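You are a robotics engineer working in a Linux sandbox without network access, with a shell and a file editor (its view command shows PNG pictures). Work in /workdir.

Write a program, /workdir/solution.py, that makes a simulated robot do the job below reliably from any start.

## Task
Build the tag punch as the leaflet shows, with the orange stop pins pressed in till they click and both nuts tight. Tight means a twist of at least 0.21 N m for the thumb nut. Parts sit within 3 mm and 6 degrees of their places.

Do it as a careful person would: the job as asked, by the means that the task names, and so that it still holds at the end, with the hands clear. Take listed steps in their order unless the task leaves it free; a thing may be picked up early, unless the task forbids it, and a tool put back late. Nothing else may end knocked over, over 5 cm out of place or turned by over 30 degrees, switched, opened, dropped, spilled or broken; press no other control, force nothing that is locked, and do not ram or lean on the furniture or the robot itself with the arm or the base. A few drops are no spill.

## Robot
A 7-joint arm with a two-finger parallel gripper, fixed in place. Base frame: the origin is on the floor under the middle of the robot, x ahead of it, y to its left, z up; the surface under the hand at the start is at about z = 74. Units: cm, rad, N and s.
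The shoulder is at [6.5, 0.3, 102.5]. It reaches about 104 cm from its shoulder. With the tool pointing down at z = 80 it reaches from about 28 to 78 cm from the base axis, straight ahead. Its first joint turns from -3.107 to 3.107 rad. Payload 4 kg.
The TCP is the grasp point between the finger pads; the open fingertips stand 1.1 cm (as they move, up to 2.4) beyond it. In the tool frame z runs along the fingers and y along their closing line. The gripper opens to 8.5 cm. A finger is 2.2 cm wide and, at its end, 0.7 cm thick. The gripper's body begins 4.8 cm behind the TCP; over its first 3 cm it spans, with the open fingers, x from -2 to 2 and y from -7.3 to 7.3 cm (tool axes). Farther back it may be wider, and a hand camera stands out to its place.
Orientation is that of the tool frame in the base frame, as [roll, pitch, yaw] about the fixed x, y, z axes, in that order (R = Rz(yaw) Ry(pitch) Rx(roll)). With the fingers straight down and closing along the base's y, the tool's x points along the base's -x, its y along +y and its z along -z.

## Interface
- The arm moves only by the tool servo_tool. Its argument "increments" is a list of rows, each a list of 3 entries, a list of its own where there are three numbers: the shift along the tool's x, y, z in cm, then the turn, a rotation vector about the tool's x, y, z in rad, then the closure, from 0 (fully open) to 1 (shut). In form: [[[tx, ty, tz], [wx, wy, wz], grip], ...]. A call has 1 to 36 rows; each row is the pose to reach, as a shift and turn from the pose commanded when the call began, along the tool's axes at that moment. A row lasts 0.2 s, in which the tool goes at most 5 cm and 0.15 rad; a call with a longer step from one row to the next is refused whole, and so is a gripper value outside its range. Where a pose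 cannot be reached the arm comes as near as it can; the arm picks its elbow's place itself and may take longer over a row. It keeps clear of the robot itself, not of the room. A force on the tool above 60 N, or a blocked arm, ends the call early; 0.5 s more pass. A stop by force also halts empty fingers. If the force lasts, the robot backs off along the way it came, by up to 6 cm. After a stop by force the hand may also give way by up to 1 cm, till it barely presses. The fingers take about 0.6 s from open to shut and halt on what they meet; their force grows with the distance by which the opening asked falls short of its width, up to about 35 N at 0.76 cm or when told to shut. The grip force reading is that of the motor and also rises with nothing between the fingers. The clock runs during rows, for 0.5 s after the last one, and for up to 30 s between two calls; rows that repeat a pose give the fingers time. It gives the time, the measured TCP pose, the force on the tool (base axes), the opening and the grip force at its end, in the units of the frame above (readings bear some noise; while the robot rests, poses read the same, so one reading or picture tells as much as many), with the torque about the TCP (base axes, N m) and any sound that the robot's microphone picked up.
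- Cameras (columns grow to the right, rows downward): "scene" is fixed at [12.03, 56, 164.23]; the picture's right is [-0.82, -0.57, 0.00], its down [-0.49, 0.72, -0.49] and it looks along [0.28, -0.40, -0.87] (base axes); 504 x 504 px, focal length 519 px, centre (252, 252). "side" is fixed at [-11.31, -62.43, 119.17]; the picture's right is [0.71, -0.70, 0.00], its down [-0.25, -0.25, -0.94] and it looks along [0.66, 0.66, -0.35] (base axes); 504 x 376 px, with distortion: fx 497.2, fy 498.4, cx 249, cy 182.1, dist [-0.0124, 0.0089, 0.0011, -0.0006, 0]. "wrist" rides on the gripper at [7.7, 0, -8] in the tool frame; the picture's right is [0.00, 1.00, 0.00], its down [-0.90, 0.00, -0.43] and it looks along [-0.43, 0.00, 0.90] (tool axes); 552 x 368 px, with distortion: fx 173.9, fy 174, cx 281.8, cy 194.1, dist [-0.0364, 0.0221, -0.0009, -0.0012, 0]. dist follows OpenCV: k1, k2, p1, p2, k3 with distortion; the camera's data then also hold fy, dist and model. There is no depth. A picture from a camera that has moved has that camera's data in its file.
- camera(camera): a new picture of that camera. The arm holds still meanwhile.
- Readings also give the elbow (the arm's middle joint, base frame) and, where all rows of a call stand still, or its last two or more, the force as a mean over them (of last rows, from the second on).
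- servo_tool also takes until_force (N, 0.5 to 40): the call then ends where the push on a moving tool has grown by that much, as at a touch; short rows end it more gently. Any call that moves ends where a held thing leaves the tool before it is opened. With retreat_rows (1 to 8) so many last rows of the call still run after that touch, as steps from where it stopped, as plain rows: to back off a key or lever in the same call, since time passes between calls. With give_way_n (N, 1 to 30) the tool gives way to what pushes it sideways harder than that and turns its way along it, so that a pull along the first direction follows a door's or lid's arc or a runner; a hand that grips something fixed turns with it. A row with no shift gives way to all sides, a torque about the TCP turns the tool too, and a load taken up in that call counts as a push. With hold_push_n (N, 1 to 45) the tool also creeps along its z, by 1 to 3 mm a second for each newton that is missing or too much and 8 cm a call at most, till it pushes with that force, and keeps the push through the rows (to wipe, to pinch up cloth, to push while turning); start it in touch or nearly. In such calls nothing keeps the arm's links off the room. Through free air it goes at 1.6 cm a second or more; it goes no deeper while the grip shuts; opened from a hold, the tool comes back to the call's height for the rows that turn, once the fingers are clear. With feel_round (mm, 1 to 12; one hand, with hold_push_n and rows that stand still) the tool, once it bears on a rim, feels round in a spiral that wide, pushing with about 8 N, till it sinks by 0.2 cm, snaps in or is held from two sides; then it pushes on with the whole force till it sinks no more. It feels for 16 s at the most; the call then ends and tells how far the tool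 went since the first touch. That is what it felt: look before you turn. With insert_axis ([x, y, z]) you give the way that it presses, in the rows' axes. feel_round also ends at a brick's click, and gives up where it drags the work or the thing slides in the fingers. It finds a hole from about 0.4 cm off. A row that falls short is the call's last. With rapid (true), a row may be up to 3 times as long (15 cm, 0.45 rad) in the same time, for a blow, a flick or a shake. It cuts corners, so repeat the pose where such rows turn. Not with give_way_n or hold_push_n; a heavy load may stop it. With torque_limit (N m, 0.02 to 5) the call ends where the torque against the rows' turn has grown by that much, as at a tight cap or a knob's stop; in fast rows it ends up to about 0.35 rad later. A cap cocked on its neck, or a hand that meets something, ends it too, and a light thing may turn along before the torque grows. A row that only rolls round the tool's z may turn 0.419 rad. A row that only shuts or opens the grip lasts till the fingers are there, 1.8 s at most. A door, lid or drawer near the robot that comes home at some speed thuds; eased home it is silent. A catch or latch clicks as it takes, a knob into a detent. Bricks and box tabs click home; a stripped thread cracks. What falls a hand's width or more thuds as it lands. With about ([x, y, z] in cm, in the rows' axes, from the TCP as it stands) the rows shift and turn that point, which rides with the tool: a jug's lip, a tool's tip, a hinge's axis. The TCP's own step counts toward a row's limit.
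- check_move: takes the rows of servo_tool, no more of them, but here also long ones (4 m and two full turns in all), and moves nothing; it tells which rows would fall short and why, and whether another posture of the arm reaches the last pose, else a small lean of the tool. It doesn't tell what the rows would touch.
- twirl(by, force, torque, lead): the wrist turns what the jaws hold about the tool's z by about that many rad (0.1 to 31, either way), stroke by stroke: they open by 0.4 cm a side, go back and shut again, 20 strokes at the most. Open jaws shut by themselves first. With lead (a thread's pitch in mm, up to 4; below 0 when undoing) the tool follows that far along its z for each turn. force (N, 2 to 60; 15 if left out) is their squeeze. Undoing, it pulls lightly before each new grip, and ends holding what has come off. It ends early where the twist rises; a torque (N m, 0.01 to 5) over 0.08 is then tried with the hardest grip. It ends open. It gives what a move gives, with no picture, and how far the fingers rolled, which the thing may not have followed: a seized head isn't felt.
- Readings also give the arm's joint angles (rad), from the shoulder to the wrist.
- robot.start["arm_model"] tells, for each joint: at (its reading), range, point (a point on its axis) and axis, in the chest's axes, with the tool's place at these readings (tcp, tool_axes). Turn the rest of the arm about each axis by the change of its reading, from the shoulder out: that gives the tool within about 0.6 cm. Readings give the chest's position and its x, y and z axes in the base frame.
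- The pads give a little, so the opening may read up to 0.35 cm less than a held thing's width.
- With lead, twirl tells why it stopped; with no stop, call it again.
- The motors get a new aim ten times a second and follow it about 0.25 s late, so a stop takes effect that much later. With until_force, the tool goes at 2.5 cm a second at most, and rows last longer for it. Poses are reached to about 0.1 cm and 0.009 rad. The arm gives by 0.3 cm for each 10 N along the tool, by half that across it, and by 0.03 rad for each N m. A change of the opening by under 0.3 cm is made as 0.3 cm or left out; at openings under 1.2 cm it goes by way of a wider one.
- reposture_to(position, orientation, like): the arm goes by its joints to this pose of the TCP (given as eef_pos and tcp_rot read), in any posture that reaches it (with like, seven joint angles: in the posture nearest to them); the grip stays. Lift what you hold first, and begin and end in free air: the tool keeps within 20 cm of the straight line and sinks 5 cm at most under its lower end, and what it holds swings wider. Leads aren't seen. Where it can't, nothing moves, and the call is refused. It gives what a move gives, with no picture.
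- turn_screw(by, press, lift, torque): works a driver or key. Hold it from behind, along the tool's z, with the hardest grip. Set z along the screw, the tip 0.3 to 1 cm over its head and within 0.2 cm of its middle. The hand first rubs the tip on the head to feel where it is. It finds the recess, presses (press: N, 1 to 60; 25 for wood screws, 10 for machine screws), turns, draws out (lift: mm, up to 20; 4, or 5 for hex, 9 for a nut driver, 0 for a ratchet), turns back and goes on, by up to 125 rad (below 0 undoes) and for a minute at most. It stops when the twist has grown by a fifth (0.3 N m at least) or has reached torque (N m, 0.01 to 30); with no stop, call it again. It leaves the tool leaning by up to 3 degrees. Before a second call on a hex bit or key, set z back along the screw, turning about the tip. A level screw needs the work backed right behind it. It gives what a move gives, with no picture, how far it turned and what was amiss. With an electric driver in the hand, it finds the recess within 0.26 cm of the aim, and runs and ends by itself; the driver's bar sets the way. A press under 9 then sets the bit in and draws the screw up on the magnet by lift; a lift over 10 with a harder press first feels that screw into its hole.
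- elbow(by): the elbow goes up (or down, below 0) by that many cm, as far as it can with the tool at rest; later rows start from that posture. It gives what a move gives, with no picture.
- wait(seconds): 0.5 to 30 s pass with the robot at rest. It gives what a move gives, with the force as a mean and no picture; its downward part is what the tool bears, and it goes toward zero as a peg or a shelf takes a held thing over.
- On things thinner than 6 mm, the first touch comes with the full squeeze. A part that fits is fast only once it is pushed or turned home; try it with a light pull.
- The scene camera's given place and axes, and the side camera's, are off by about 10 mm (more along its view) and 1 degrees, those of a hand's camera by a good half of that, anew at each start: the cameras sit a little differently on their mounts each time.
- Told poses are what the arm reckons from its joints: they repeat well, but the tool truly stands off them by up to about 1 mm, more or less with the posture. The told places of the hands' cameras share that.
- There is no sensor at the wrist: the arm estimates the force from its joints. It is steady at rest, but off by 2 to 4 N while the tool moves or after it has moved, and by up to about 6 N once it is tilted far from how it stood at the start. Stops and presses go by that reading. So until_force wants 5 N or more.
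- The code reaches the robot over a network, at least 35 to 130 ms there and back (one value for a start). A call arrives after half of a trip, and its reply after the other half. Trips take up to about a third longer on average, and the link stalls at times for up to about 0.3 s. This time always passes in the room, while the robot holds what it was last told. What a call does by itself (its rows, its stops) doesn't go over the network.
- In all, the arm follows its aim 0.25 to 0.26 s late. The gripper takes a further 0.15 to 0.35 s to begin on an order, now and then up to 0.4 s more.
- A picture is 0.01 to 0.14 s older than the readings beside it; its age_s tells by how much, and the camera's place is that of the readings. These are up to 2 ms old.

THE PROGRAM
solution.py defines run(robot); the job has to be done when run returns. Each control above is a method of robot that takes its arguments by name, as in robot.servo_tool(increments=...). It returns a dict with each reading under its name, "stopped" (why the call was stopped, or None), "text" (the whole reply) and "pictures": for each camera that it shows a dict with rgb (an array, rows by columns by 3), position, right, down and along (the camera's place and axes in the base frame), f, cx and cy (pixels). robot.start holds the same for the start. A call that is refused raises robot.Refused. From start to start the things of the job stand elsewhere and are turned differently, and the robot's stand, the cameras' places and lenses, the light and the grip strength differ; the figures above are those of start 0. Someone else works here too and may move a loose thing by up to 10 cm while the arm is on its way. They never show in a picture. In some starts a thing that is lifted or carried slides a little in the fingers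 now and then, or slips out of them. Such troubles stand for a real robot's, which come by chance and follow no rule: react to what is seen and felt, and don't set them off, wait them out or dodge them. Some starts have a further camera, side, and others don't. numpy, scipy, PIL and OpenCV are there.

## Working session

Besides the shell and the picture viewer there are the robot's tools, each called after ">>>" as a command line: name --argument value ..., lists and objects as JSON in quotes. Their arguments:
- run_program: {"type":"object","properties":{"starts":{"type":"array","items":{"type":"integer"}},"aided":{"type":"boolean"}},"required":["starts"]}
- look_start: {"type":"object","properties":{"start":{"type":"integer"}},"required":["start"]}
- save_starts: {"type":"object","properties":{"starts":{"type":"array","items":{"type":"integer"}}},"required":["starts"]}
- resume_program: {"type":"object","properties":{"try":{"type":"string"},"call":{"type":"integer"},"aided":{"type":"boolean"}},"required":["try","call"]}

Start 0 reads:
t: 0.0
eef_pos: [45.5, -6.42, 104.46]
tcp_rot: [-3.142, 0.002, -3.14]
wrist_force: [0.0, 0.0, 0.0]
ft_torque: [0.0, 0.0, 0.0]
opening: 8.5
gripper_force: 0.1
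joint angles: [2.061, -0.805, 1.389, 1.627, 0.792, 1.66, 2.487]
elbow: [21.01, -25.89, 132.11]
chest position: [0.01, 0.01, 102.46]
chest axes: [[1.0, 0.0, 0.0], [0.0, 1.0, 0.0], [0.0, 0.0, 1.0]]
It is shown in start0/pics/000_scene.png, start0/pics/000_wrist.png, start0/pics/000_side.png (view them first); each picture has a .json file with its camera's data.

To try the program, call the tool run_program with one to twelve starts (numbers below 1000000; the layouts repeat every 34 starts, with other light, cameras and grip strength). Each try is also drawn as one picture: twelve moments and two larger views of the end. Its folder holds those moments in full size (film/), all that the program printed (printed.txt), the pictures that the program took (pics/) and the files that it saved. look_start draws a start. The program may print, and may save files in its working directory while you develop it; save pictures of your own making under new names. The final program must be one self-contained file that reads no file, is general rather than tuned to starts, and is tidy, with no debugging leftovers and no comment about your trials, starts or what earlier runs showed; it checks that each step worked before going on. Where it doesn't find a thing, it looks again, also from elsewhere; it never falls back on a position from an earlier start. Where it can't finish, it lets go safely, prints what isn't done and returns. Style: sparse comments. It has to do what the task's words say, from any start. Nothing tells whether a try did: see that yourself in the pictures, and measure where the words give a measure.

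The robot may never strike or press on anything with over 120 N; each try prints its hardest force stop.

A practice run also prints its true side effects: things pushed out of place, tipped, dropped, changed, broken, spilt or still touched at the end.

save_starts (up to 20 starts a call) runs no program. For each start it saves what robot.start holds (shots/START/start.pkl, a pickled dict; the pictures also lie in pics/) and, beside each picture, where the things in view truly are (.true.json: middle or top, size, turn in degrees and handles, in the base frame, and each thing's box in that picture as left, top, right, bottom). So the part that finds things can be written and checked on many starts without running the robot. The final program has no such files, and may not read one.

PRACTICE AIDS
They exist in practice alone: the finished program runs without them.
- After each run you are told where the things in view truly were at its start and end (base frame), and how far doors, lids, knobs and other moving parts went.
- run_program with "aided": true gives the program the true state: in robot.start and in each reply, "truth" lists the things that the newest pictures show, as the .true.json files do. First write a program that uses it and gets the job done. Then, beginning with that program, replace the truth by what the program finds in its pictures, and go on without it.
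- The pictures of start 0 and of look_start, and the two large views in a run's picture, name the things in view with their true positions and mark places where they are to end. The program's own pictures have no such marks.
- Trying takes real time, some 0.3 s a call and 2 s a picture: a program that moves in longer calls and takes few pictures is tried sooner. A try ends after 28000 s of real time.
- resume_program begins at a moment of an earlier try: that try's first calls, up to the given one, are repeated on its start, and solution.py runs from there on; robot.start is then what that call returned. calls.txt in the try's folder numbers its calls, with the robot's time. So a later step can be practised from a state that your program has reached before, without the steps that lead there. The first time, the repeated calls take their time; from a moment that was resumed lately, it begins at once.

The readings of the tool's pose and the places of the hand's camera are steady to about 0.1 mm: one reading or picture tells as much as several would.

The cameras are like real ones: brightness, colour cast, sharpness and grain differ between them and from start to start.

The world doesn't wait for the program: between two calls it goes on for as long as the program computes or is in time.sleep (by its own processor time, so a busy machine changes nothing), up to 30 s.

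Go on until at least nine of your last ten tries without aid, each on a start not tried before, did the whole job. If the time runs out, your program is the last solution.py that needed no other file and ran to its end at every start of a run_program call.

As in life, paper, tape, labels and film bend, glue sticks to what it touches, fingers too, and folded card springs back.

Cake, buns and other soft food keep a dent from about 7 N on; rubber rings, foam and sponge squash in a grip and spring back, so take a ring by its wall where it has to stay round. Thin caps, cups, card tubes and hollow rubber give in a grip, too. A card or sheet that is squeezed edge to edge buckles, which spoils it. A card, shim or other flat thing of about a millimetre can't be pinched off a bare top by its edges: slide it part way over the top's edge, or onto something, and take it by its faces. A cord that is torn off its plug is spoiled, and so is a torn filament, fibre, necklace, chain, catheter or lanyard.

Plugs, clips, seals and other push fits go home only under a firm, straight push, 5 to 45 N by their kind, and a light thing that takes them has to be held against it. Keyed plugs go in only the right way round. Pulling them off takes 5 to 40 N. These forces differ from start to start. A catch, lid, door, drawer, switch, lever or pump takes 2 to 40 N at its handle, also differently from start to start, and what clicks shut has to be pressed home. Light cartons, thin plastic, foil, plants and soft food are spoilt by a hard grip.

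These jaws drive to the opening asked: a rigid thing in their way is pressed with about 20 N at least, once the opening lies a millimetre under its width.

```bash
cd /workdir; ls -laR . | head -50; cat start0/pics/*.json; nproc; free -g; python3 -c "import cv2, numpy, scipy; print(cv2.__version__, numpy.__version__, scipy.__version__)"; pip list 2>/dev/null
```

```text
.:
total 16
drwxr-xr-x  4 agent agent 4096 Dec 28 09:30 .
drwxr-xr-x 22 root  root  4096 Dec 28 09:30 ..
drwxr-xr-x  2 agent agent 4096 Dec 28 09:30 pics
drwxr-xr-x  3 agent agent 4096 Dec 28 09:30 start0

./pics:
total 8
drwxr-xr-x 2 agent agent 4096 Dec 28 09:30 .
drwxr-xr-x 4 agent agent 4096 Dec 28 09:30 ..

./start0:
total 12
drwxr-xr-x 3 agent agent 4096 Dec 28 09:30 .
drwxr-xr-x 4 agent agent 4096 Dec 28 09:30 ..
drwxr-xr-x 2 agent agent 4096 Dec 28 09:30 pics

./start0/pics:
total 1028
drwxr-xr-x 2 agent agent   4096 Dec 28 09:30 .
drwxr-xr-x 3 agent agent   4096 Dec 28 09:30 ..
-rw-r--r-- 1 agent agent    196 Jan  1  1970 000_scene.json
-rw-r--r-- 1 agent agent 408171 Jan  1  1970 000_scene.png
-rw-r--r-- 1 agent agent    277 Jan  1  1970 000_side.json
-rw-r--r-- 1 agent agent 284046 Jan  1  1970 000_side.png
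-rw-r--r-- 1 agent agent    272 Jan  1  1970 000_wrist.json
-rw-r--r-- 1 agent agent 333387 Jan  1  1970 000_wrist.png
{"position": [12.03, 56.0, 164.23], "right": [-0.8247, -0.5655, 0.0], "down": [-0.4928, 0.7187, -0.4905], "along": [0.2774, -0.4045, -0.8715], "f": 519.2, "cx": 252.0, "cy": 252.0, "age_s": 0.034}{"position": [-11.31, -62.43, 119.17], "right": [0.7104, -0.7038, 0.0], "down": [-0.2495, -0.2518, -0.9351], "along": [0.6581, 0.6643, -0.3544], "f": 497.2, "cx": 249.0, "cy": 182.1, "fy": 498.4, "dist": [-0.0124, 0.0089, 0.0011, -0.0006, 0], "model": "radial", "age_s": 0.026}{"position": [37.81, -6.47, 112.43], "right": [-0.0026, 1.0, 0.0011], "down": [0.9023, 0.0019, 0.4312], "along": [0.4312, 0.002, -0.9023], "f": 173.9, "cx": 281.8, "cy": 194.1, "fy": 174.0, "dist": [-0.0364, 0.0221, -0.0009, -0.0012, 0], "model": "radial", "age_s": 0.036}2
               total        used        free      shared  buff/cache   available
Mem:               3           0           3           0           0           3
Swap:              0           0           0
4.12.0 2.3.5 1.16.1
```

View /workdir/start0/pics/000_scene.png

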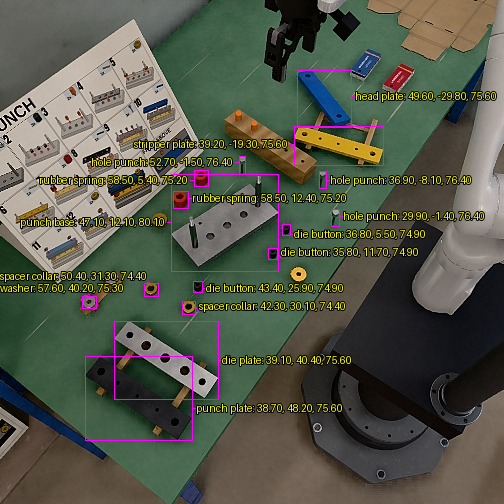

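View /workdir/start0/pics/000_wrist.png

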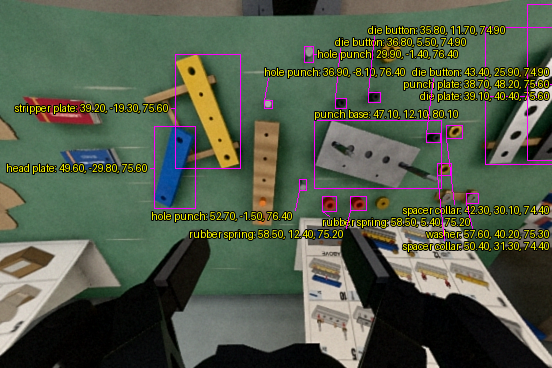

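View /workdir/start0/pics/000_side.png

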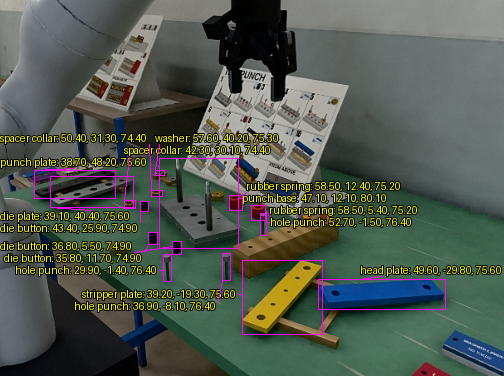

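>>> save_starts --starts '[0,1,2,3,4,5,6,7,8,9,10,11,12,13,14,15,16,17,18,19]'

```text
shots/0: start.pkl, pics/000_scene.true.json, pics/000_wrist.true.json, pics/000_side.true.json
shots/1: start.pkl, pics/000_scene.true.json, pics/000_wrist.true.json, pics/000_side.true.json
shots/2: start.pkl, pics/000_scene.true.json, pics/000_wrist.true.json, pics/000_side.true.json
shots/3: start.pkl, pics/000_scene.true.json, pics/000_wrist.true.json, pics/000_side.true.json
shots/4: start.pkl, pics/000_scene.true.json, pics/000_wrist.true.json, pics/000_side.true.json
shots/5: start.pkl, pics/000_scene.true.json, pics/000_wrist.true.json, pics/000_side.true.json
shots/6: start.pkl, pics/000_scene.true.json, pics/000_wrist.true.json, pics/000_side.true.json
shots/7: start.pkl, pics/000_scene.true.json, pics/000_wrist.true.json, pics/000_side.true.json
shots/8: start.pkl, pics/000_scene.true.json, pics/000_wrist.true.json, pics/000_side.true.json
shots/9: start.pkl, pics/000_scene.true.json, pics/000_wrist.true.json, pics/000_side.true.json
shots/10: start.pkl, pics/000_scene.true.json, pics/000_wrist.true.json, pics/000_side.true.json
shots/11: start.pkl, pics/000_scene.true.json, pics/000_wrist.true.json, pics/000_side.true.json
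shots/12: start.pkl, pics/000_scene.true.json, pics/000_wrist.true.json, pics/000_side.true.json
shots/13: start.pkl, pics/000_scene.true.json, pics/000_wrist.true.json, pics/000_side.true.json
shots/14: start.pkl, pics/000_scene.true.json, pics/000_wrist.true.json, pics/000_side.true.json
shots/15: start.pkl, pics/000_scene.true.json, pics/000_wrist.true.json, pics/000_side.true.json
shots/16: start.pkl, pics/000_scene.true.json, pics/000_wrist.true.json, pics/000_side.true.json
shots/17: start.pkl, pics/000_scene.true.json, pics/000_wrist.true.json, pics/000_side.true.json
shots/18: start.pkl, pics/000_scene.true.json, pics/000_wrist.true.json, pics/000_side.true.json
shots/19: start.pkl, pics/000_scene.true.json, pics/000_wrist.true.json, pics/000_side.true.json
```

>>> look_start --start 1

```text
t: 0.0
eef_pos: [24.11, 39.17, 103.6]
tcp_rot: [-3.142, 0.0, -3.141]
wrist_force: [0.0, 0.0, 0.0]
ft_torque: [0.0, 0.0, 0.0]
opening: 8.51
gripper_force: 0.0
joint angles: [1.119, 0.309, -0.021, 1.52, 0.007, 1.312, 2.0]
elbow: [12.0, 11.31, 142.59]
chest position: [0.01, -0.0, 102.47]
chest axes: [[1.0, 0.0, 0.0], [0.0, 1.0, 0.0], [0.0, 0.0, 1.0]]
pictures: runs/002_start1/pics/000_scene.png, runs/002_start1/pics/000_wrist.png, runs/002_start1/pics/000_side.png
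```

```bash
cd /workdir; ls -R shots/0 runs; python3 -c "
import json,pickle
for c in ['scene','wrist','side']:
    d=json.load(open(f'shots/0/pics/000_{c}.true.json'))
    print(c, type(d))
    if isinstance(d,list):
        for x in d: print(x)
    else: print(json.dumps(d,indent=0))
s=pickle.load(open('shots/0/start.pkl','rb'))
for k,v in s.items():
    if k!='pictures': print(k,v)
for k,v in s['pictures'].items(): print(k,{a:(b if a!='rgb' else b.shape) for a,b in v.items()})
"
```

```text
runs:
002_start1

runs/002_start1:
pics

runs/002_start1/pics:
000_scene.json
000_scene.png
000_side.json
000_side.png
000_wrist.json
000_wrist.png

shots/0:
pics
start.pkl

shots/0/pics:
000_scene.json
000_scene.png
000_scene.true.json
000_side.json
000_side.png
000_side.true.json
000_wrist.json
000_wrist.png
000_wrist.true.json
scene <class 'dict'>
{
"time_s": 0.0,
"things": [
{
"name": "punch base",
"centre": [
47.1,
12.1,
80.1
],
"size": [
20.0,
9.2,
12.1
],
"yaw": -106.0,
"tilt": 0,
"foot_top_z": [
74.0,
86.1
],
"box": [
171,
174,
278,
271
]
},
{
"name": "die plate",
"centre": [
39.1,
40.4,
75.6
],
"size": [
19.4,
4.0,
0.8
],
"yaw": 3.0,
"tilt": 0,
"foot_top_z": [
75.2,
76.0
],
"box": [
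114,
321,
218,
399
]
},
{
"name": "stripper plate",
"centre": [
39.2,
-19.3,
75.6
],
"size": [
19.4,
4.0,
0.8
],
"yaw": 15.0,
"tilt": 0,
"foot_top_z": [
75.2,
76.0
],
"box": [
294,
126,
383,
165
]
},
{
"name": "punch plate",
"centre": [
38.7,
48.2,
75.6
],
"size": [
19.4,
4.0,
0.8
],
"yaw": 3.0,
"tilt": 0,
"foot_top_z": [
75.2,
76.0
],
"box": [
85,
356,
192,
440
]
},
{
"name": "head plate",
"centre": [
49.6,
-29.8,
75.6
],
"size": [
19.4,
4.0,
1.2
],
"yaw": -31.0,
"tilt": 7,
"foot_top_z": [
74.0,
77.1
],
"box": [
297,
70,
351,
127
]
},
{
"name": "die button",
"centre": [
43.4,
25.9,
74.9
],
"size": [
1.6,
1.6,
1.8
],
"yaw": -74.0,
"tilt": 0,
"foot_top_z": [
74.0,
75.8
],
"box": [
193,
281,
202,
292
]
},
{
"name": "hole punch",
"centre": [
29.9,
-1.4,
76.4
],
"size": [
1.3,
1.3,
4.8
],
"yaw": -9.0,
"tilt": 0,
"foot_top_z": [
74.0,
78.8
],
"box": [
331,
209,
339,
226
]
},
{
"name": "die button",
"centre": [
36.8,
5.5,
74.9
],
"size": [
1.6,
1.6,
1.8
],
"yaw": -19.0,
"tilt": 0,
"foot_top_z": [
74.0,
75.8
],
"box": [
282,
224,
290,
235
]
},
{
"name": "hole punch",
"centre": [
36.9,
-8.1,
76.4
],
"size": [
1.3,
1.3,
4.8
],
"yaw": -45.0,
"tilt": 0,
"foot_top_z": [
74.0,
78.8
],
"box": [
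319,
171,
326,
188
]
},
{
"name": "die button",
"centre": [
35.8,
11.7,
74.9
],
"size": [
1.6,
1.6,
1.8
],
"yaw": 170.0,
"tilt": 0,
"foot_top_z": [
74.0,
75.8
],
"box": [
268,
248,
277,
259
]
},
{
"name": "hole punch",
"centre": [
52.7,
-1.5,
76.4
],
"size": [
1.3,
1.3,
4.8
],
"yaw": 91.0,
"tilt": 0,
"foot_top_z": [
74.0,
78.8
],
"box": [
239,
156,
245,
174
]
},
{
"name": "spacer collar",
"centre": [
42.3,
30.1,
74.4
],
"size": [
2.4,
2.4,
0.8
],
"yaw": -177.0,
"tilt": 0,
"foot_top_z": [
74.0,
74.8
],
"box": [
182,
301,
195,
314
]
},
{
"name": "rubber spring",
"centre": [
58.5,
5.4,
75.2
],
"size": [
2.8,
2.8,
2.4
],
"yaw": -40.0,
"tilt": 0,
"foot_top_z": [
74.0,
76.4
],
"box": [
194,
170,
208,
186
]
},
{
"name": "washer",
"centre": [
57.6,
40.2,
75.3
],
"size": [
2.4,
2.4,
0.4
],
"yaw": -91.0,
"tilt": 0,
"foot_top_z": [
75.1,
75.5
],
"box": [
82,
296,
96,
308
]
},
{
"name": "spacer collar",
"centre": [
50.4,
31.3,
74.4
],
"size": [
2.4,
2.4,
0.8
],
"yaw": 1.0,
"tilt": 0,
"foot_top_z": [
74.0,
74.8
],
"box": [
144,
283,
158,
296
]
},
{
"name": "rubber spring",
"centre": [
58.5,
12.4,
75.2
],
"size": [
2.8,
2.8,
2.4
],
"yaw": -116.0,
"tilt": 0,
"foot_top_z": [
74.0,
76.4
],
"box": [
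173,
191,
188,
208
]
}
]
}
wrist <class 'dict'>
{
"time_s": 0.0,
"things": [
{
"name": "punch base",
"centre": [
47.1,
12.1,
80.1
],
"size": [
20.0,
9.2,
12.1
],
"yaw": -106.0,
"tilt": 0,
"foot_top_z": [
74.0,
86.1
],
"box": [
314,
120,
441,
188
]
},
{
"name": "die plate",
"centre": [
39.1,
40.4,
75.6
],
"size": [
19.4,
4.0,
0.8
],
"yaw": 3.0,
"tilt": 0,
"foot_top_z": [
75.2,
76.0
],
"box": [
485,
27,
609,
164
]
},
{
"name": "stripper plate",
"centre": [
39.2,
-19.3,
75.6
],
"size": [
19.4,
4.0,
0.8
],
"yaw": 15.0,
"tilt": 0,
"foot_top_z": [
75.2,
76.0
],
"box": [
175,
54,
240,
168
]
},
{
"name": "punch plate",
"centre": [
38.7,
48.2,
75.6
],
"size": [
19.4,
4.0,
0.8
],
"yaw": 3.0,
"tilt": 0,
"foot_top_z": [
75.2,
76.0
],
"box": [
527,
4,
705,
160
]
},
{
"name": "head plate",
"centre": [
49.6,
-29.8,
75.6
],
"size": [
19.4,
4.0,
1.2
],
"yaw": -31.0,
"tilt": 7,
"foot_top_z": [
74.0,
77.1
],
"box": [
154,
126,
195,
208
]
},
{
"name": "die button",
"centre": [
43.4,
25.9,
74.9
],
"size": [
1.6,
1.6,
1.8
],
"yaw": -74.0,
"tilt": 0,
"foot_top_z": [
74.0,
75.8
],
"box": [
426,
133,
440,
142
]
},
{
"name": "hole punch",
"centre": [
29.9,
-1.4,
76.4
],
"size": [
1.3,
1.3,
4.8
],
"yaw": -9.0,
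"tilt": 0,
"foot_top_z": [
74.0,
78.8
],
"box": [
304,
46,
313,
62
]
},
{
"name": "die button",
"centre": [
36.8,
5.5,
74.9
],
"size": [
1.6,
1.6,
1.8
],
"yaw": -19.0,
"tilt": 0,
"foot_top_z": [
74.0,
75.8
],
"box": [
335,
98,
346,
108
]
},
{
"name": "hole punch",
"centre": [
36.9,
-8.1,
76.4
],
"size": [
1.3,
1.3,
4.8
],
"yaw": -45.0,
"tilt": 0,
"foot_top_z": [
74.0,
78.8
],
"box": [
264,
100,
272,
108
]
},
{
"name": "die button",
"centre": [
35.8,
11.7,
74.9
],
"size": [
1.6,
1.6,
1.8
],
"yaw": 170.0,
"tilt": 0,
"foot_top_z": [
74.0,
75.8
],
"box": [
368,
92,
380,
102
]
},
{
"name": "hole punch",
"centre": [
52.7,
-1.5,
76.4
],
"size": [
1.3,
1.3,
4.8
],
"yaw": 91.0,
"tilt": 0,
"foot_top_z": [
74.0,
78.8
],
"box": [
299,
179,
306,
190
]
},
{
"name": "spacer collar",
"centre": [
42.3,
30.1,
74.4
],
"size": [
2.4,
2.4,
0.8
],
"yaw": -177.0,
"tilt": 0,
"foot_top_z": [
74.0,
74.8
],
"box": [
446,
125,
462,
138
]
},
{
"name": "rubber spring",
"centre": [
58.5,
5.4,
75.2
],
"size": [
2.8,
2.8,
2.4
],
"yaw": -40.0,
"tilt": 0,
"foot_top_z": [
74.0,
76.4
],
"box": [
322,
196,
336,
211
]
},
{
"name": "washer",
"centre": [
57.6,
40.2,
75.3
],
"size": [
2.4,
2.4,
0.4
],
"yaw": -91.0,
"tilt": 0,
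"foot_top_z": [
75.1,
75.5
],
"box": [
466,
193,
478,
203
]
},
{
"name": "spacer collar",
"centre": [
50.4,
31.3,
74.4
],
"size": [
2.4,
2.4,
0.8
],
"yaw": 1.0,
"tilt": 0,
"foot_top_z": [
74.0,
74.8
],
"box": [
437,
163,
451,
175
]
},
{
"name": "rubber spring",
"centre": [
58.5,
12.4,
75.2
],
"size": [
2.8,
2.8,
2.4
],
"yaw": -116.0,
"tilt": 0,
"foot_top_z": [
74.0,
76.4
],
"box": [
350,
196,
366,
210
]
}
]
}
side <class 'dict'>
{
"time_s": 0.0,
"things": [
{
"name": "punch base",
"centre": [
47.1,
12.1,
80.1
],
"size": [
20.0,
9.2,
12.1
],
"yaw": -106.0,
"tilt": 0,
"foot_top_z": [
74.0,
86.1
],
"box": [
159,
158,
238,
248
]
},
{
"name": "die plate",
"centre": [
39.1,
40.4,
75.6
],
"size": [
19.4,
4.0,
0.8
],
"yaw": 3.0,
"tilt": 0,
"foot_top_z": [
75.2,
76.0
],
"box": [
50,
176,
133,
207
]
},
{
"name": "stripper plate",
"centre": [
39.2,
-19.3,
75.6
],
"size": [
19.4,
4.0,
0.8
],
"yaw": 15.0,
"tilt": 0,
"foot_top_z": [
75.2,
76.0
],
"box": [
242,
260,
322,
334
]
},
{
"name": "punch plate",
"centre": [
38.7,
48.2,
75.6
],
"size": [
19.4,
4.0,
0.8
],
"yaw": 3.0,
"tilt": 0,
"foot_top_z": [
75.2,
76.0
],
"box": [
34,
170,
115,
198
]
},
{
"name": "head plate",
"centre": [
49.6,
-29.8,
75.6
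],
"size": [
19.4,
4.0,
1.2
],
"yaw": -31.0,
"tilt": 7,
"foot_top_z": [
74.0,
77.1
],
"box": [
318,
279,
445,
309
]
},
{
"name": "die button",
"centre": [
43.4,
25.9,
74.9
],
"size": [
1.6,
1.6,
1.8
],
"yaw": -74.0,
"tilt": 0,
"foot_top_z": [
74.0,
75.8
],
"box": [
140,
201,
148,
211
]
},
{
"name": "hole punch",
"centre": [
29.9,
-1.4,
76.4
],
"size": [
1.3,
1.3,
4.8
],
"yaw": -9.0,
"tilt": 0,
"foot_top_z": [
74.0,
78.8
],
"box": [
163,
254,
171,
281
]
},
{
"name": "die button",
"centre": [
36.8,
5.5,
74.9
],
"size": [
1.6,
1.6,
1.8
],
"yaw": -19.0,
"tilt": 0,
"foot_top_z": [
74.0,
75.8
],
"box": [
172,
241,
181,
254
]
},
{
"name": "hole punch",
"centre": [
36.9,
-8.1,
76.4
],
"size": [
1.3,
1.3,
4.8
],
"yaw": -45.0,
"tilt": 0,
"foot_top_z": [
74.0,
78.8
],
"box": [
222,
253,
230,
280
]
},
{
"name": "die button",
"centre": [
35.8,
11.7,
74.9
],
"size": [
1.6,
1.6,
1.8
],
"yaw": 170.0,
"tilt": 0,
"foot_top_z": [
74.0,
75.8
],
"box": [
148,
232,
157,
244
]
},
{
"name": "hole punch",
"centre": [
52.7,
-1.5,
76.4
],
"size": [
1.3,
1.3,
4.8
],
"yaw": 91.0,
"tilt": 0,
"foot_top_z": [
74.0,
78.8
],
"box": [
260,
213,
266,
235
]
},
{
"name": "spacer collar",
"centre": [
42.3,
30.1,
74.4
],
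"size": [
2.4,
2.4,
0.8
],
"yaw": -177.0,
"tilt": 0,
"foot_top_z": [
74.0,
74.8
],
"box": [
124,
200,
135,
208
]
},
{
"name": "rubber spring",
"centre": [
58.5,
5.4,
75.2
],
"size": [
2.8,
2.8,
2.4
],
"yaw": -40.0,
"tilt": 0,
"foot_top_z": [
74.0,
76.4
],
"box": [
251,
205,
265,
220
]
},
{
"name": "washer",
"centre": [
57.6,
40.2,
75.3
],
"size": [
2.4,
2.4,
0.4
],
"yaw": -91.0,
"tilt": 0,
"foot_top_z": [
75.1,
75.5
],
"box": [
155,
170,
164,
175
]
},
{
"name": "spacer collar",
"centre": [
50.4,
31.3,
74.4
],
"size": [
2.4,
2.4,
0.8
],
"yaw": 1.0,
"tilt": 0,
"foot_top_z": [
74.0,
74.8
],
"box": [
151,
190,
162,
196
]
},
{
"name": "rubber spring",
"centre": [
58.5,
12.4,
75.2
],
"size": [
2.8,
2.8,
2.4
],
"yaw": -116.0,
"tilt": 0,
"foot_top_z": [
74.0,
76.4
],
"box": [
229,
195,
242,
210
]
}
]
}
stopped None
text t: 0.0
eef_pos: [45.5, -6.42, 104.46]
tcp_rot: [-3.142, 0.002, -3.14]
wrist_force: [0.0, 0.0, 0.0]
ft_torque: [0.0, 0.0, 0.0]
opening: 8.5
gripper_force: 0.1
joint angles: [2.061, -0.805, 1.389, 1.627, 0.792, 1.66, 2.487]
elbow: [21.01, -25.89, 132.11]
chest position: [0.01, 0.01, 102.46]
chest axes: [[1.0, 0.0, 0.0], [0.0, 1.0, 0.0], [0.0, 0.0, 1.0]]
t 0.0
eef_pos [45.5, -6.42, 104.46]
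tcp_rot [-3.142, 0.002, -3.14]
wrist_force [0.0, 0.0, 0.0]
ft_torque [0.0, 0.0, 0.0]
opening 8.5
gripper_force 0.1
joint angles [2.061, -0.805, 1.389, 1.627, 0.792, 1.66, 2.487]
elbow [21.01, -25.89, 132.11]
chest position [0.01, 0.01, 102.46]
chest axes [[1.0, 0.0, 0.0], [0.0, 1.0, 0.0], [0.0, 0.0, 1.0]]
arm_model {'at': [2.06036, -0.80442, 1.38963, 1.627, 0.7922, 1.66051, 2.48727], 'range': [[-3.05433, 3.05433], [-2.19911, 2.19911], [-3.05433, 3.05433], [0.03491, 2.53073], [-3.05433, 3.05433], [-2.04204, 2.04204], [-3.05433, 3.05433]], 'point': [[6.0, 0.0, -12.84], [6.47, 0.25, 0.0], [14.16, -12.82, 14.59], [20.99, -25.87, 29.63], [37.13, -12.88, 31.97], [45.47, -6.43, 32.93], [45.48, -6.41, 16.19]], 'axis': [[0.0, 0.0, 1.0], [-0.8825, -0.4702, 0.0], [-0.3388, 0.6358, -0.6935], [-0.4798, 0.5173, 0.7086], [-0.7891, -0.6076, -0.0907], [-0.6101, 0.7923, -0.0005], [-0.0011, -0.0003, 1.0]], 'slides': [False, False, False, False, False, False, False], 'tcp': [45.5, -6.4, 1.98], 'tool_axes': [[-1.0, -0.0019, -0.0011], [-0.0019, 1.0, 0.0003], [0.0011, 0.0003, -1.0]]}
scene {'position': array([ 12.03,  56.  , 164.23]), 'right': array([-0.8247, -0.5655,  0.    ]), 'down': array([-0.4928,  0.7187, -0.4905]), 'along': array([ 0.2774, -0.4045, -0.8715]), 'f': 519.2, 'cx': 252.0, 'cy': 252.0, 'age_s': 0.034, 'rgb': (504, 504, 3)}
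wrist {'position': array([ 37.81,  -6.47, 112.43]), 'right': array([-0.0026,  1.    ,  0.0011]), 'down': array([0.9023, 0.0019, 0.4312]), 'along': array([ 0.4312,  0.002 , -0.9023]), 'f': 173.9, 'cx': 281.8, 'cy': 194.1, 'fy': 174.0, 'dist': array([-0.0364,  0.0221, -0.0009, -0.0012,  0.    ]), 'model': 'radial', 'age_s': 0.036, 'rgb': (368, 552, 3)}
side {'position': array([-11.31, -62.43, 119.17]), 'right': array([ 0.7104, -0.7038,  0.    ]), 'down': array([-0.2495, -0.2518, -0.9351]), 'along': array([ 0.6581,  0.6643, -0.3544]), 'f': 497.2, 'cx': 249.0, 'cy': 182.1, 'fy': 498.4, 'dist': array([-0.0124,  0.0089,  0.0011, -0.0006,  0.    ]), 'model': 'radial', 'age_s': 0.026, 'rgb': (376, 504, 3)}
```

View /workdir/runs/002_start1/pics/000_scene.png

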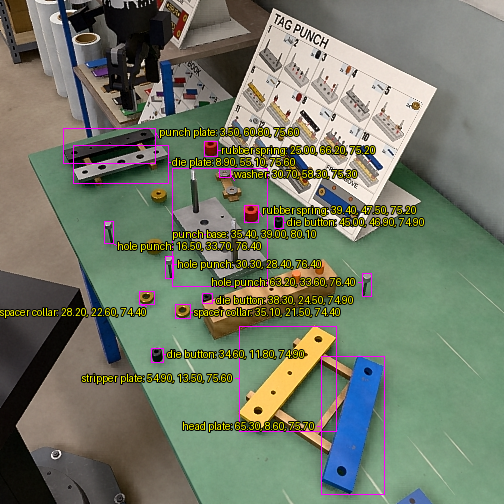

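>>> save_starts --starts '[20,21,22,23,24,25,26,27,28,29,30,31,32,33]'

```text
shots/20: start.pkl, pics/000_scene.true.json, pics/000_wrist.true.json, pics/000_side.true.json
shots/21: start.pkl, pics/000_scene.true.json, pics/000_wrist.true.json, pics/000_side.true.json
shots/22: start.pkl, pics/000_scene.true.json, pics/000_wrist.true.json, pics/000_side.true.json
shots/23: start.pkl, pics/000_scene.true.json, pics/000_wrist.true.json, pics/000_side.true.json
shots/24: start.pkl, pics/000_scene.true.json, pics/000_wrist.true.json, pics/000_side.true.json
shots/25: start.pkl, pics/000_scene.true.json, pics/000_wrist.true.json, pics/000_side.true.json
shots/26: start.pkl, pics/000_scene.true.json, pics/000_wrist.true.json, pics/000_side.true.json
shots/27: start.pkl, pics/000_scene.true.json, pics/000_wrist.true.json, pics/000_side.true.json
shots/28: start.pkl, pics/000_scene.true.json, pics/000_wrist.true.json, pics/000_side.true.json
shots/29: start.pkl, pics/000_scene.true.json, pics/000_wrist.true.json, pics/000_side.true.json
shots/30: start.pkl, pics/000_scene.true.json, pics/000_wrist.true.json, pics/000_side.true.json
shots/31: start.pkl, pics/000_scene.true.json, pics/000_wrist.true.json, pics/000_side.true.json
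shots/32: start.pkl, pics/000_scene.true.json, pics/000_wrist.true.json, pics/000_side.true.json
shots/33: start.pkl, pics/000_scene.true.json, pics/000_wrist.true.json, pics/000_side.true.json
```

```bash
cd /workdir; mkdir -p v; python3 -c "
import pickle,cv2,numpy as np
for s in [0,1]:
  d=pickle.load(open(f'shots/{s}/start.pkl','rb'))
  for k,v in d['pictures'].items():
    cv2.imwrite(f'v/s{s}_{k}.png',cv2.resize(v['rgb'][...,::-1],None,fx=3,fy=3,interpolation=cv2.INTER_CUBIC))
"
```

```text
(no output)
```

View /workdir/v/s1_scene.png

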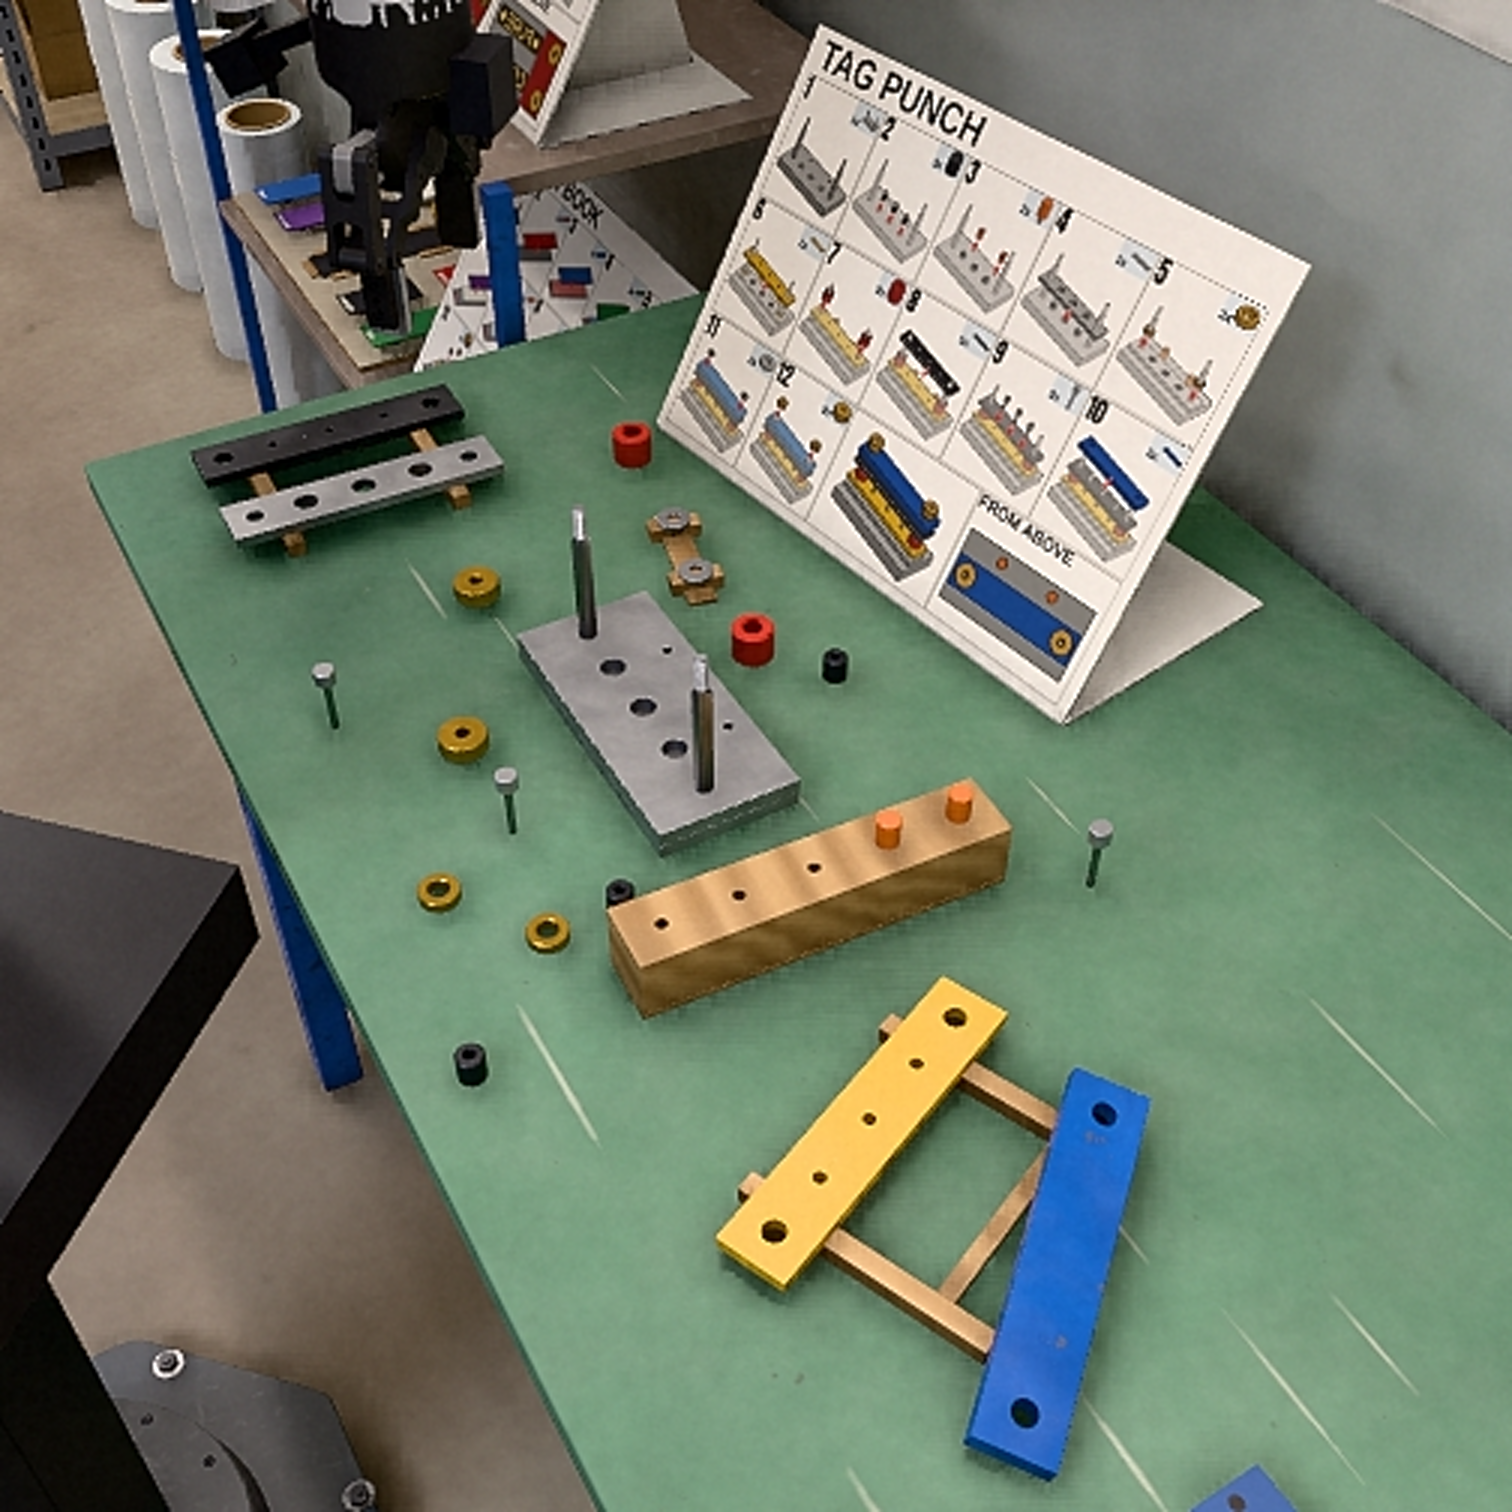

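View /workdir/v/s0_scene.png

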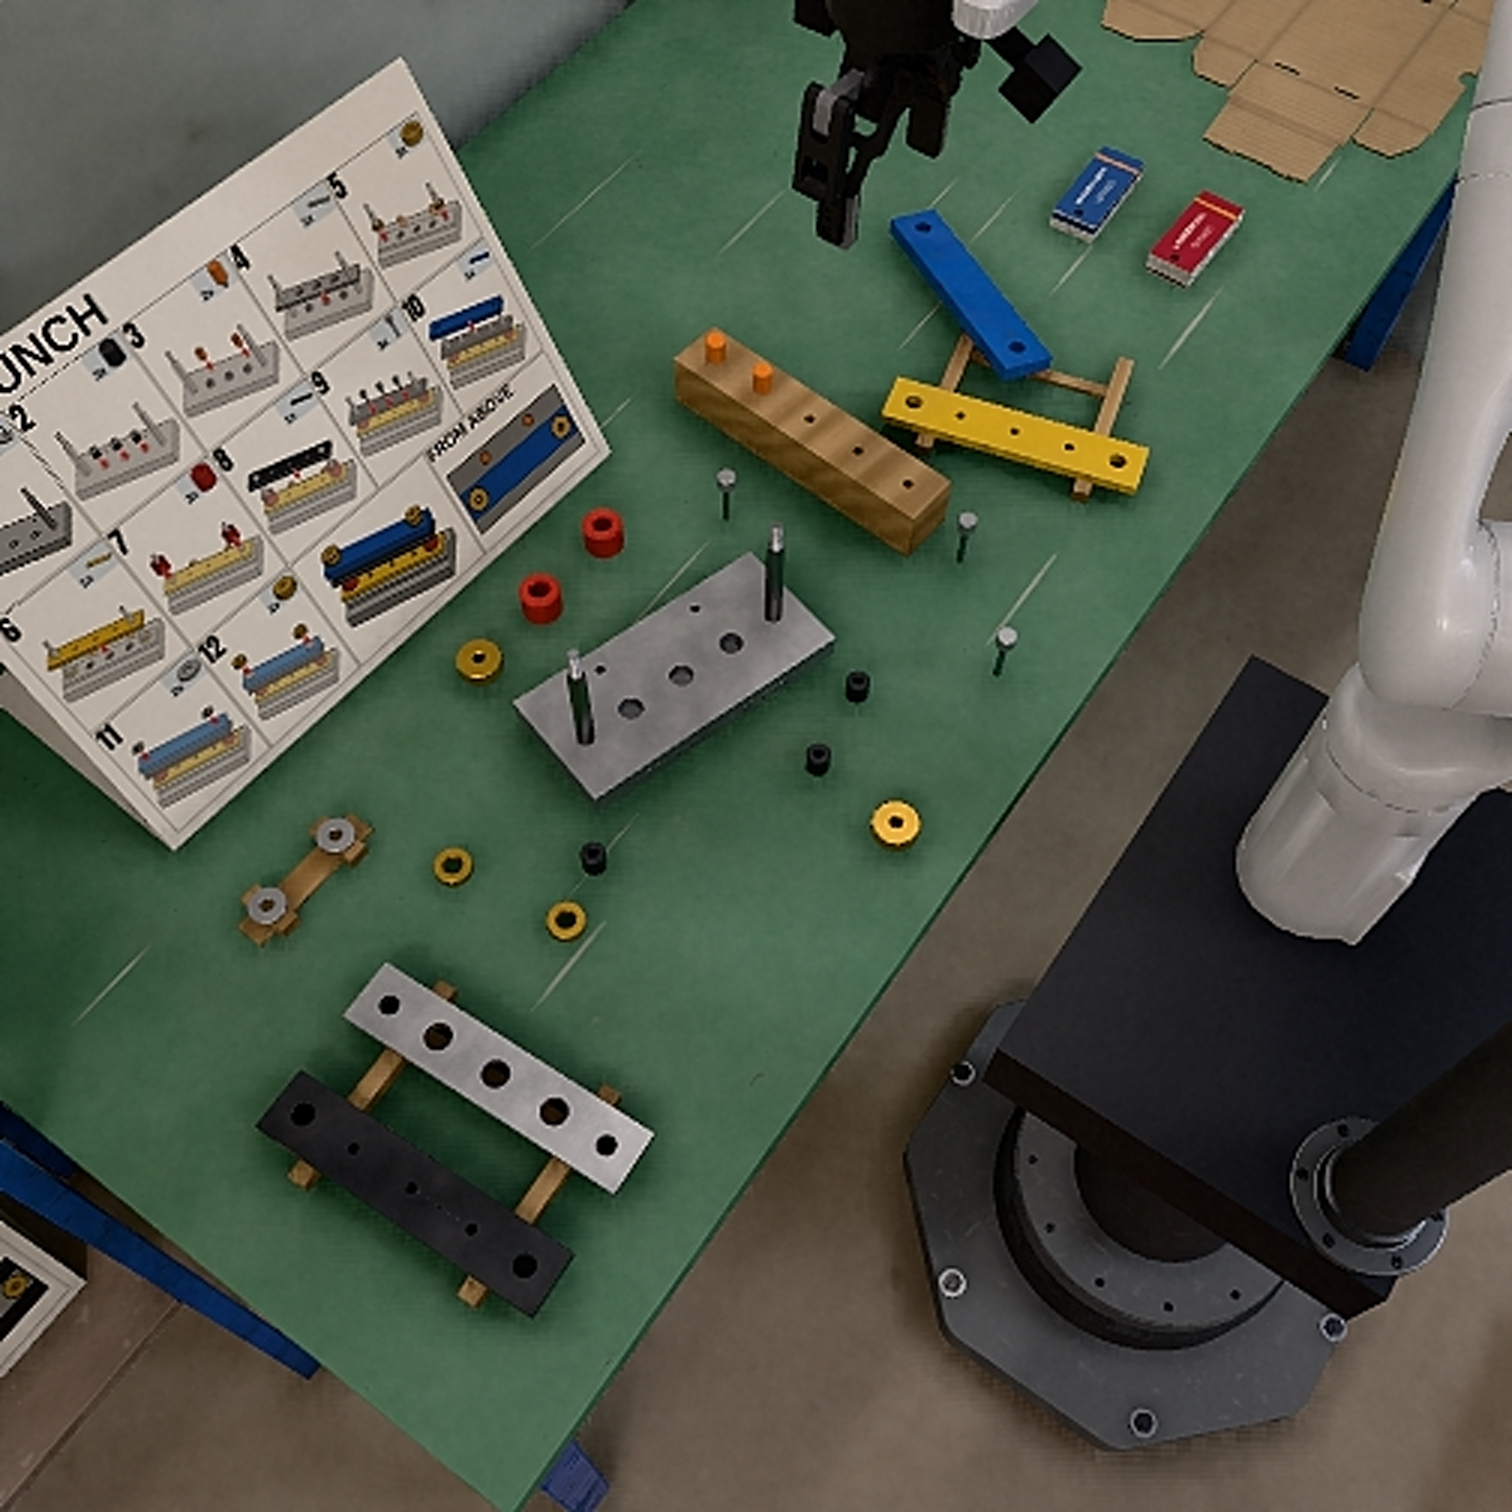

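```bash
cd /workdir; cat > truth.py <<'E'
import json,glob
def load(s):
    out=[]
    for f in sorted(glob.glob(f'/workdir/shots/{s}/pics/*.true.json')):
        for t in json.load(open(f))['things']:
            if not any(o['name']==t['name'] and o['centre']==t['centre'] for o in out): out.append(t)
    return out
E
python3 -c "
import truth,pickle,collections
names=collections.Counter()
for s in range(34):
    T=truth.load(s)
    d=pickle.load(open(f'shots/{s}/start.pkl','rb'))
    for t in T: names[(t['name'],tuple(t['size']))]+=1
    b=[t for t in T if t['name']=='punch base']
    print(s,d['eef_pos'],list(d['pictures']),len(T),[(x['centre'],x['yaw'],x['foot_top_z']) for x in b], [(t['name'][:6],t['tilt']) for t in T if t['tilt']>0])
for k,v in names.items(): print(k,v)
"
python3 -c "
import pickle,cv2,numpy as np
for g in range(4):
  ims=[]
  for s in range(g*9,min(34,g*9+9)):
    d=pickle.load(open(f'shots/{s}/start.pkl','rb'))
    im=d['pictures']['scene']['rgb'][...,::-1].copy()
    im=cv2.resize(im,(600,600),interpolation=cv2.INTER_CUBIC)
    cv2.putText(im,str(s),(5,25),0,1,(0,255,255),2)
    ims.append(im)
  while len(ims)<9: ims.append(ims[0]*0)
  cv2.imwrite(f'v/m{g}.png',np.vstack([np.hstack(ims[i:i+3]) for i in (0,3,6)]))
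"
```

```text
0 [45.5, -6.42, 104.46] ['scene', 'wrist', 'side'] 16 [([47.1, 12.1, 80.1], -106.0, [74.0, 86.1])] [('head p', 7)]
1 [24.11, 39.17, 103.6] ['scene', 'wrist', 'side'] 16 [([35.4, 39.0, 80.1], -45.0, [74.0, 86.1])] [('head p', 13)]
2 [11.06, 44.62, 106.34] ['scene', 'wrist', 'side'] 16 [([26.0, 36.5, 80.1], -44.0, [74.0, 86.1])] [('head p', 6)]
3 [8.19, 45.22, 103.73] ['scene', 'wrist', 'side'] 16 [([44.9, 43.2, 80.1], 123.0, [74.0, 86.1])] [('head p', 26)]
4 [46.0, 0.69, 108.58] ['scene', 'wrist', 'side'] 16 [([42.4, 43.0, 80.1], 76.0, [74.0, 86.1])] [('head p', 18)]
5 [26.4, 37.64, 102.28] ['scene', 'wrist', 'side'] 16 [([20.4, 46.2, 80.1], -40.0, [74.0, 86.1])] [('head p', 6)]
6 [26.46, 35.62, 100.14] ['scene', 'wrist', 'side'] 16 [([38.9, 42.5, 80.1], -45.0, [74.0, 86.1])] [('head p', 4)]
7 [43.92, 6.47, 106.31] ['scene', 'wrist', 'side'] 16 [([39.7, 47.2, 80.1], -42.0, [74.0, 86.1])] []
8 [48.47, 8.79, 109.42] ['scene', 'wrist', 'side'] 16 [([39.1, 48.3, 80.1], -42.0, [74.0, 86.1])] []
9 [34.95, 29.84, 108.94] ['scene', 'wrist', 'side'] 16 [([26.5, 44.5, 80.1], 144.0, [74.0, 86.1])] []
10 [51.83, 16.25, 108.67] ['scene', 'wrist', 'side'] 16 [([44.8, 46.9, 80.1], -48.0, [74.0, 86.1])] [('head p', 6)]
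11 [3.67, 45.86, 102.68] ['scene', 'wrist', 'side'] 16 [([33.9, 47.4, 80.1], -49.0, [74.0, 86.1])] [('head p', 4)]
12 [48.19, 25.07, 106.37] ['scene', 'wrist', 'side'] 16 [([32.4, 34.7, 80.1], -135.0, [74.0, 86.1])] []
13 [-1.05, 37.64, 109.49] ['scene', 'wrist', 'side'] 16 [([39.2, 48.0, 80.1], -42.0, [74.0, 86.1])] []
14 [32.41, 32.68, 106.0] ['scene', 'wrist', 'side'] 16 [([59.8, 7.0, 80.1], -91.0, [74.0, 86.1])] [('head p', 19)]
15 [52.32, 14.56, 99.5] ['scene', 'wrist', 'side'] 16 [([44.9, -4.7, 80.1], 86.0, [74.0, 86.1])] []
16 [34.46, 24.96, 103.89] ['scene', 'wrist', 'side'] 16 [([50.6, -1.8, 80.1], 171.0, [74.0, 86.1])] [('head p', 4)]
17 [45.99, -0.11, 102.31] ['scene', 'wrist', 'side'] 16 [([64.7, 19.9, 80.1], -90.0, [74.0, 86.1])] []
18 [-4.34, 37.36, 107.97] ['scene', 'wrist', 'side'] 16 [([29.7, 48.6, 80.1], 51.0, [74.0, 86.1])] []
19 [8.73, 36.61, 108.54] ['scene', 'wrist', 'side'] 16 [([30.1, 38.2, 80.1], -139.0, [74.0, 86.1])] []
20 [16.81, 42.79, 107.33] ['scene', 'wrist', 'side'] 16 [([36.2, 32.5, 80.1], 140.0, [74.0, 86.1])] [('head p', 4), ('hole p', 3)]
21 [29.51, 35.38, 101.03] ['scene', 'wrist', 'side'] 16 [([47.7, 51.6, 80.1], -39.0, [74.0, 86.1])] [('head p', 2)]
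22 [47.89, 7.54, 108.15] ['scene', 'wrist', 'side'] 16 [([35.0, 44.2, 80.1], 35.0, [74.0, 86.1])] []
23 [12.91, 44.12, 107.16] ['scene', 'wrist', 'side'] 16 [([35.4, 39.0, 80.1], -45.0, [74.0, 86.1])] [('head p', 6)]
24 [48.45, 24.58, 102.61] ['scene', 'wrist', 'side'] 16 [([34.4, 47.7, 80.1], -38.0, [74.0, 86.1])] [('head p', 12)]
25 [36.77, 27.64, 103.35] ['scene', 'wrist', 'side'] 16 [([38.2, 39.8, 80.1], -42.0, [74.0, 86.1])] []
26 [44.04, 13.24, 107.81] ['scene', 'wrist', 'side'] 16 [([32.0, 51.4, 80.1], 39.0, [74.0, 86.1])] []
27 [32.01, 39.81, 100.51] ['scene', 'wrist', 'side'] 16 [([37.5, 42.2, 80.1], -48.0, [74.0, 86.1])] []
28 [45.62, -5.78, 106.19] ['scene', 'wrist', 'side'] 16 [([39.7, 32.3, 80.1], -138.0, [74.0, 86.1])] [('head p', 5)]
29 [45.24, -7.98, 105.08] ['scene', 'wrist', 'side'] 16 [([47.4, 3.3, 80.1], -88.0, [74.0, 86.1])] []
30 [38.74, 16.17, 106.87] ['scene', 'wrist', 'side'] 16 [([39.8, 48.6, 80.1], -53.0, [74.0, 86.1])] []
31 [11.2, 44.6, 103.68] ['scene', 'wrist', 'side'] 16 [([34.0, 36.8, 80.1], 129.0, [74.0, 86.1])] []
32 [21.2, 44.81, 100.96] ['scene', 'wrist', 'side'] 16 [([24.8, 49.6, 80.1], -45.0, [74.0, 86.1])] [('head p', 5)]
33 [42.6, 17.24, 104.49] ['scene', 'wrist', 'side'] 16 [([35.4, 53.1, 80.1], -45.0, [74.0, 86.1])] [('head p', 7)]
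('punch base', (20.0, 9.2, 12.1)) 34
('die plate', (19.4, 4.0, 0.8)) 34
('stripper plate', (19.4, 4.0, 0.8)) 34
('punch plate', (19.4, 4.0, 0.8)) 34
('head plate', (19.4, 4.0, 1.2)) 34
('die button', (1.6, 1.6, 1.8)) 102
('hole punch', (1.3, 1.3, 4.8)) 102
('spacer collar', (2.4, 2.4, 0.8)) 68
('rubber spring', (2.8, 2.8, 2.4)) 68
('washer', (2.4, 2.4, 0.4)) 34
```

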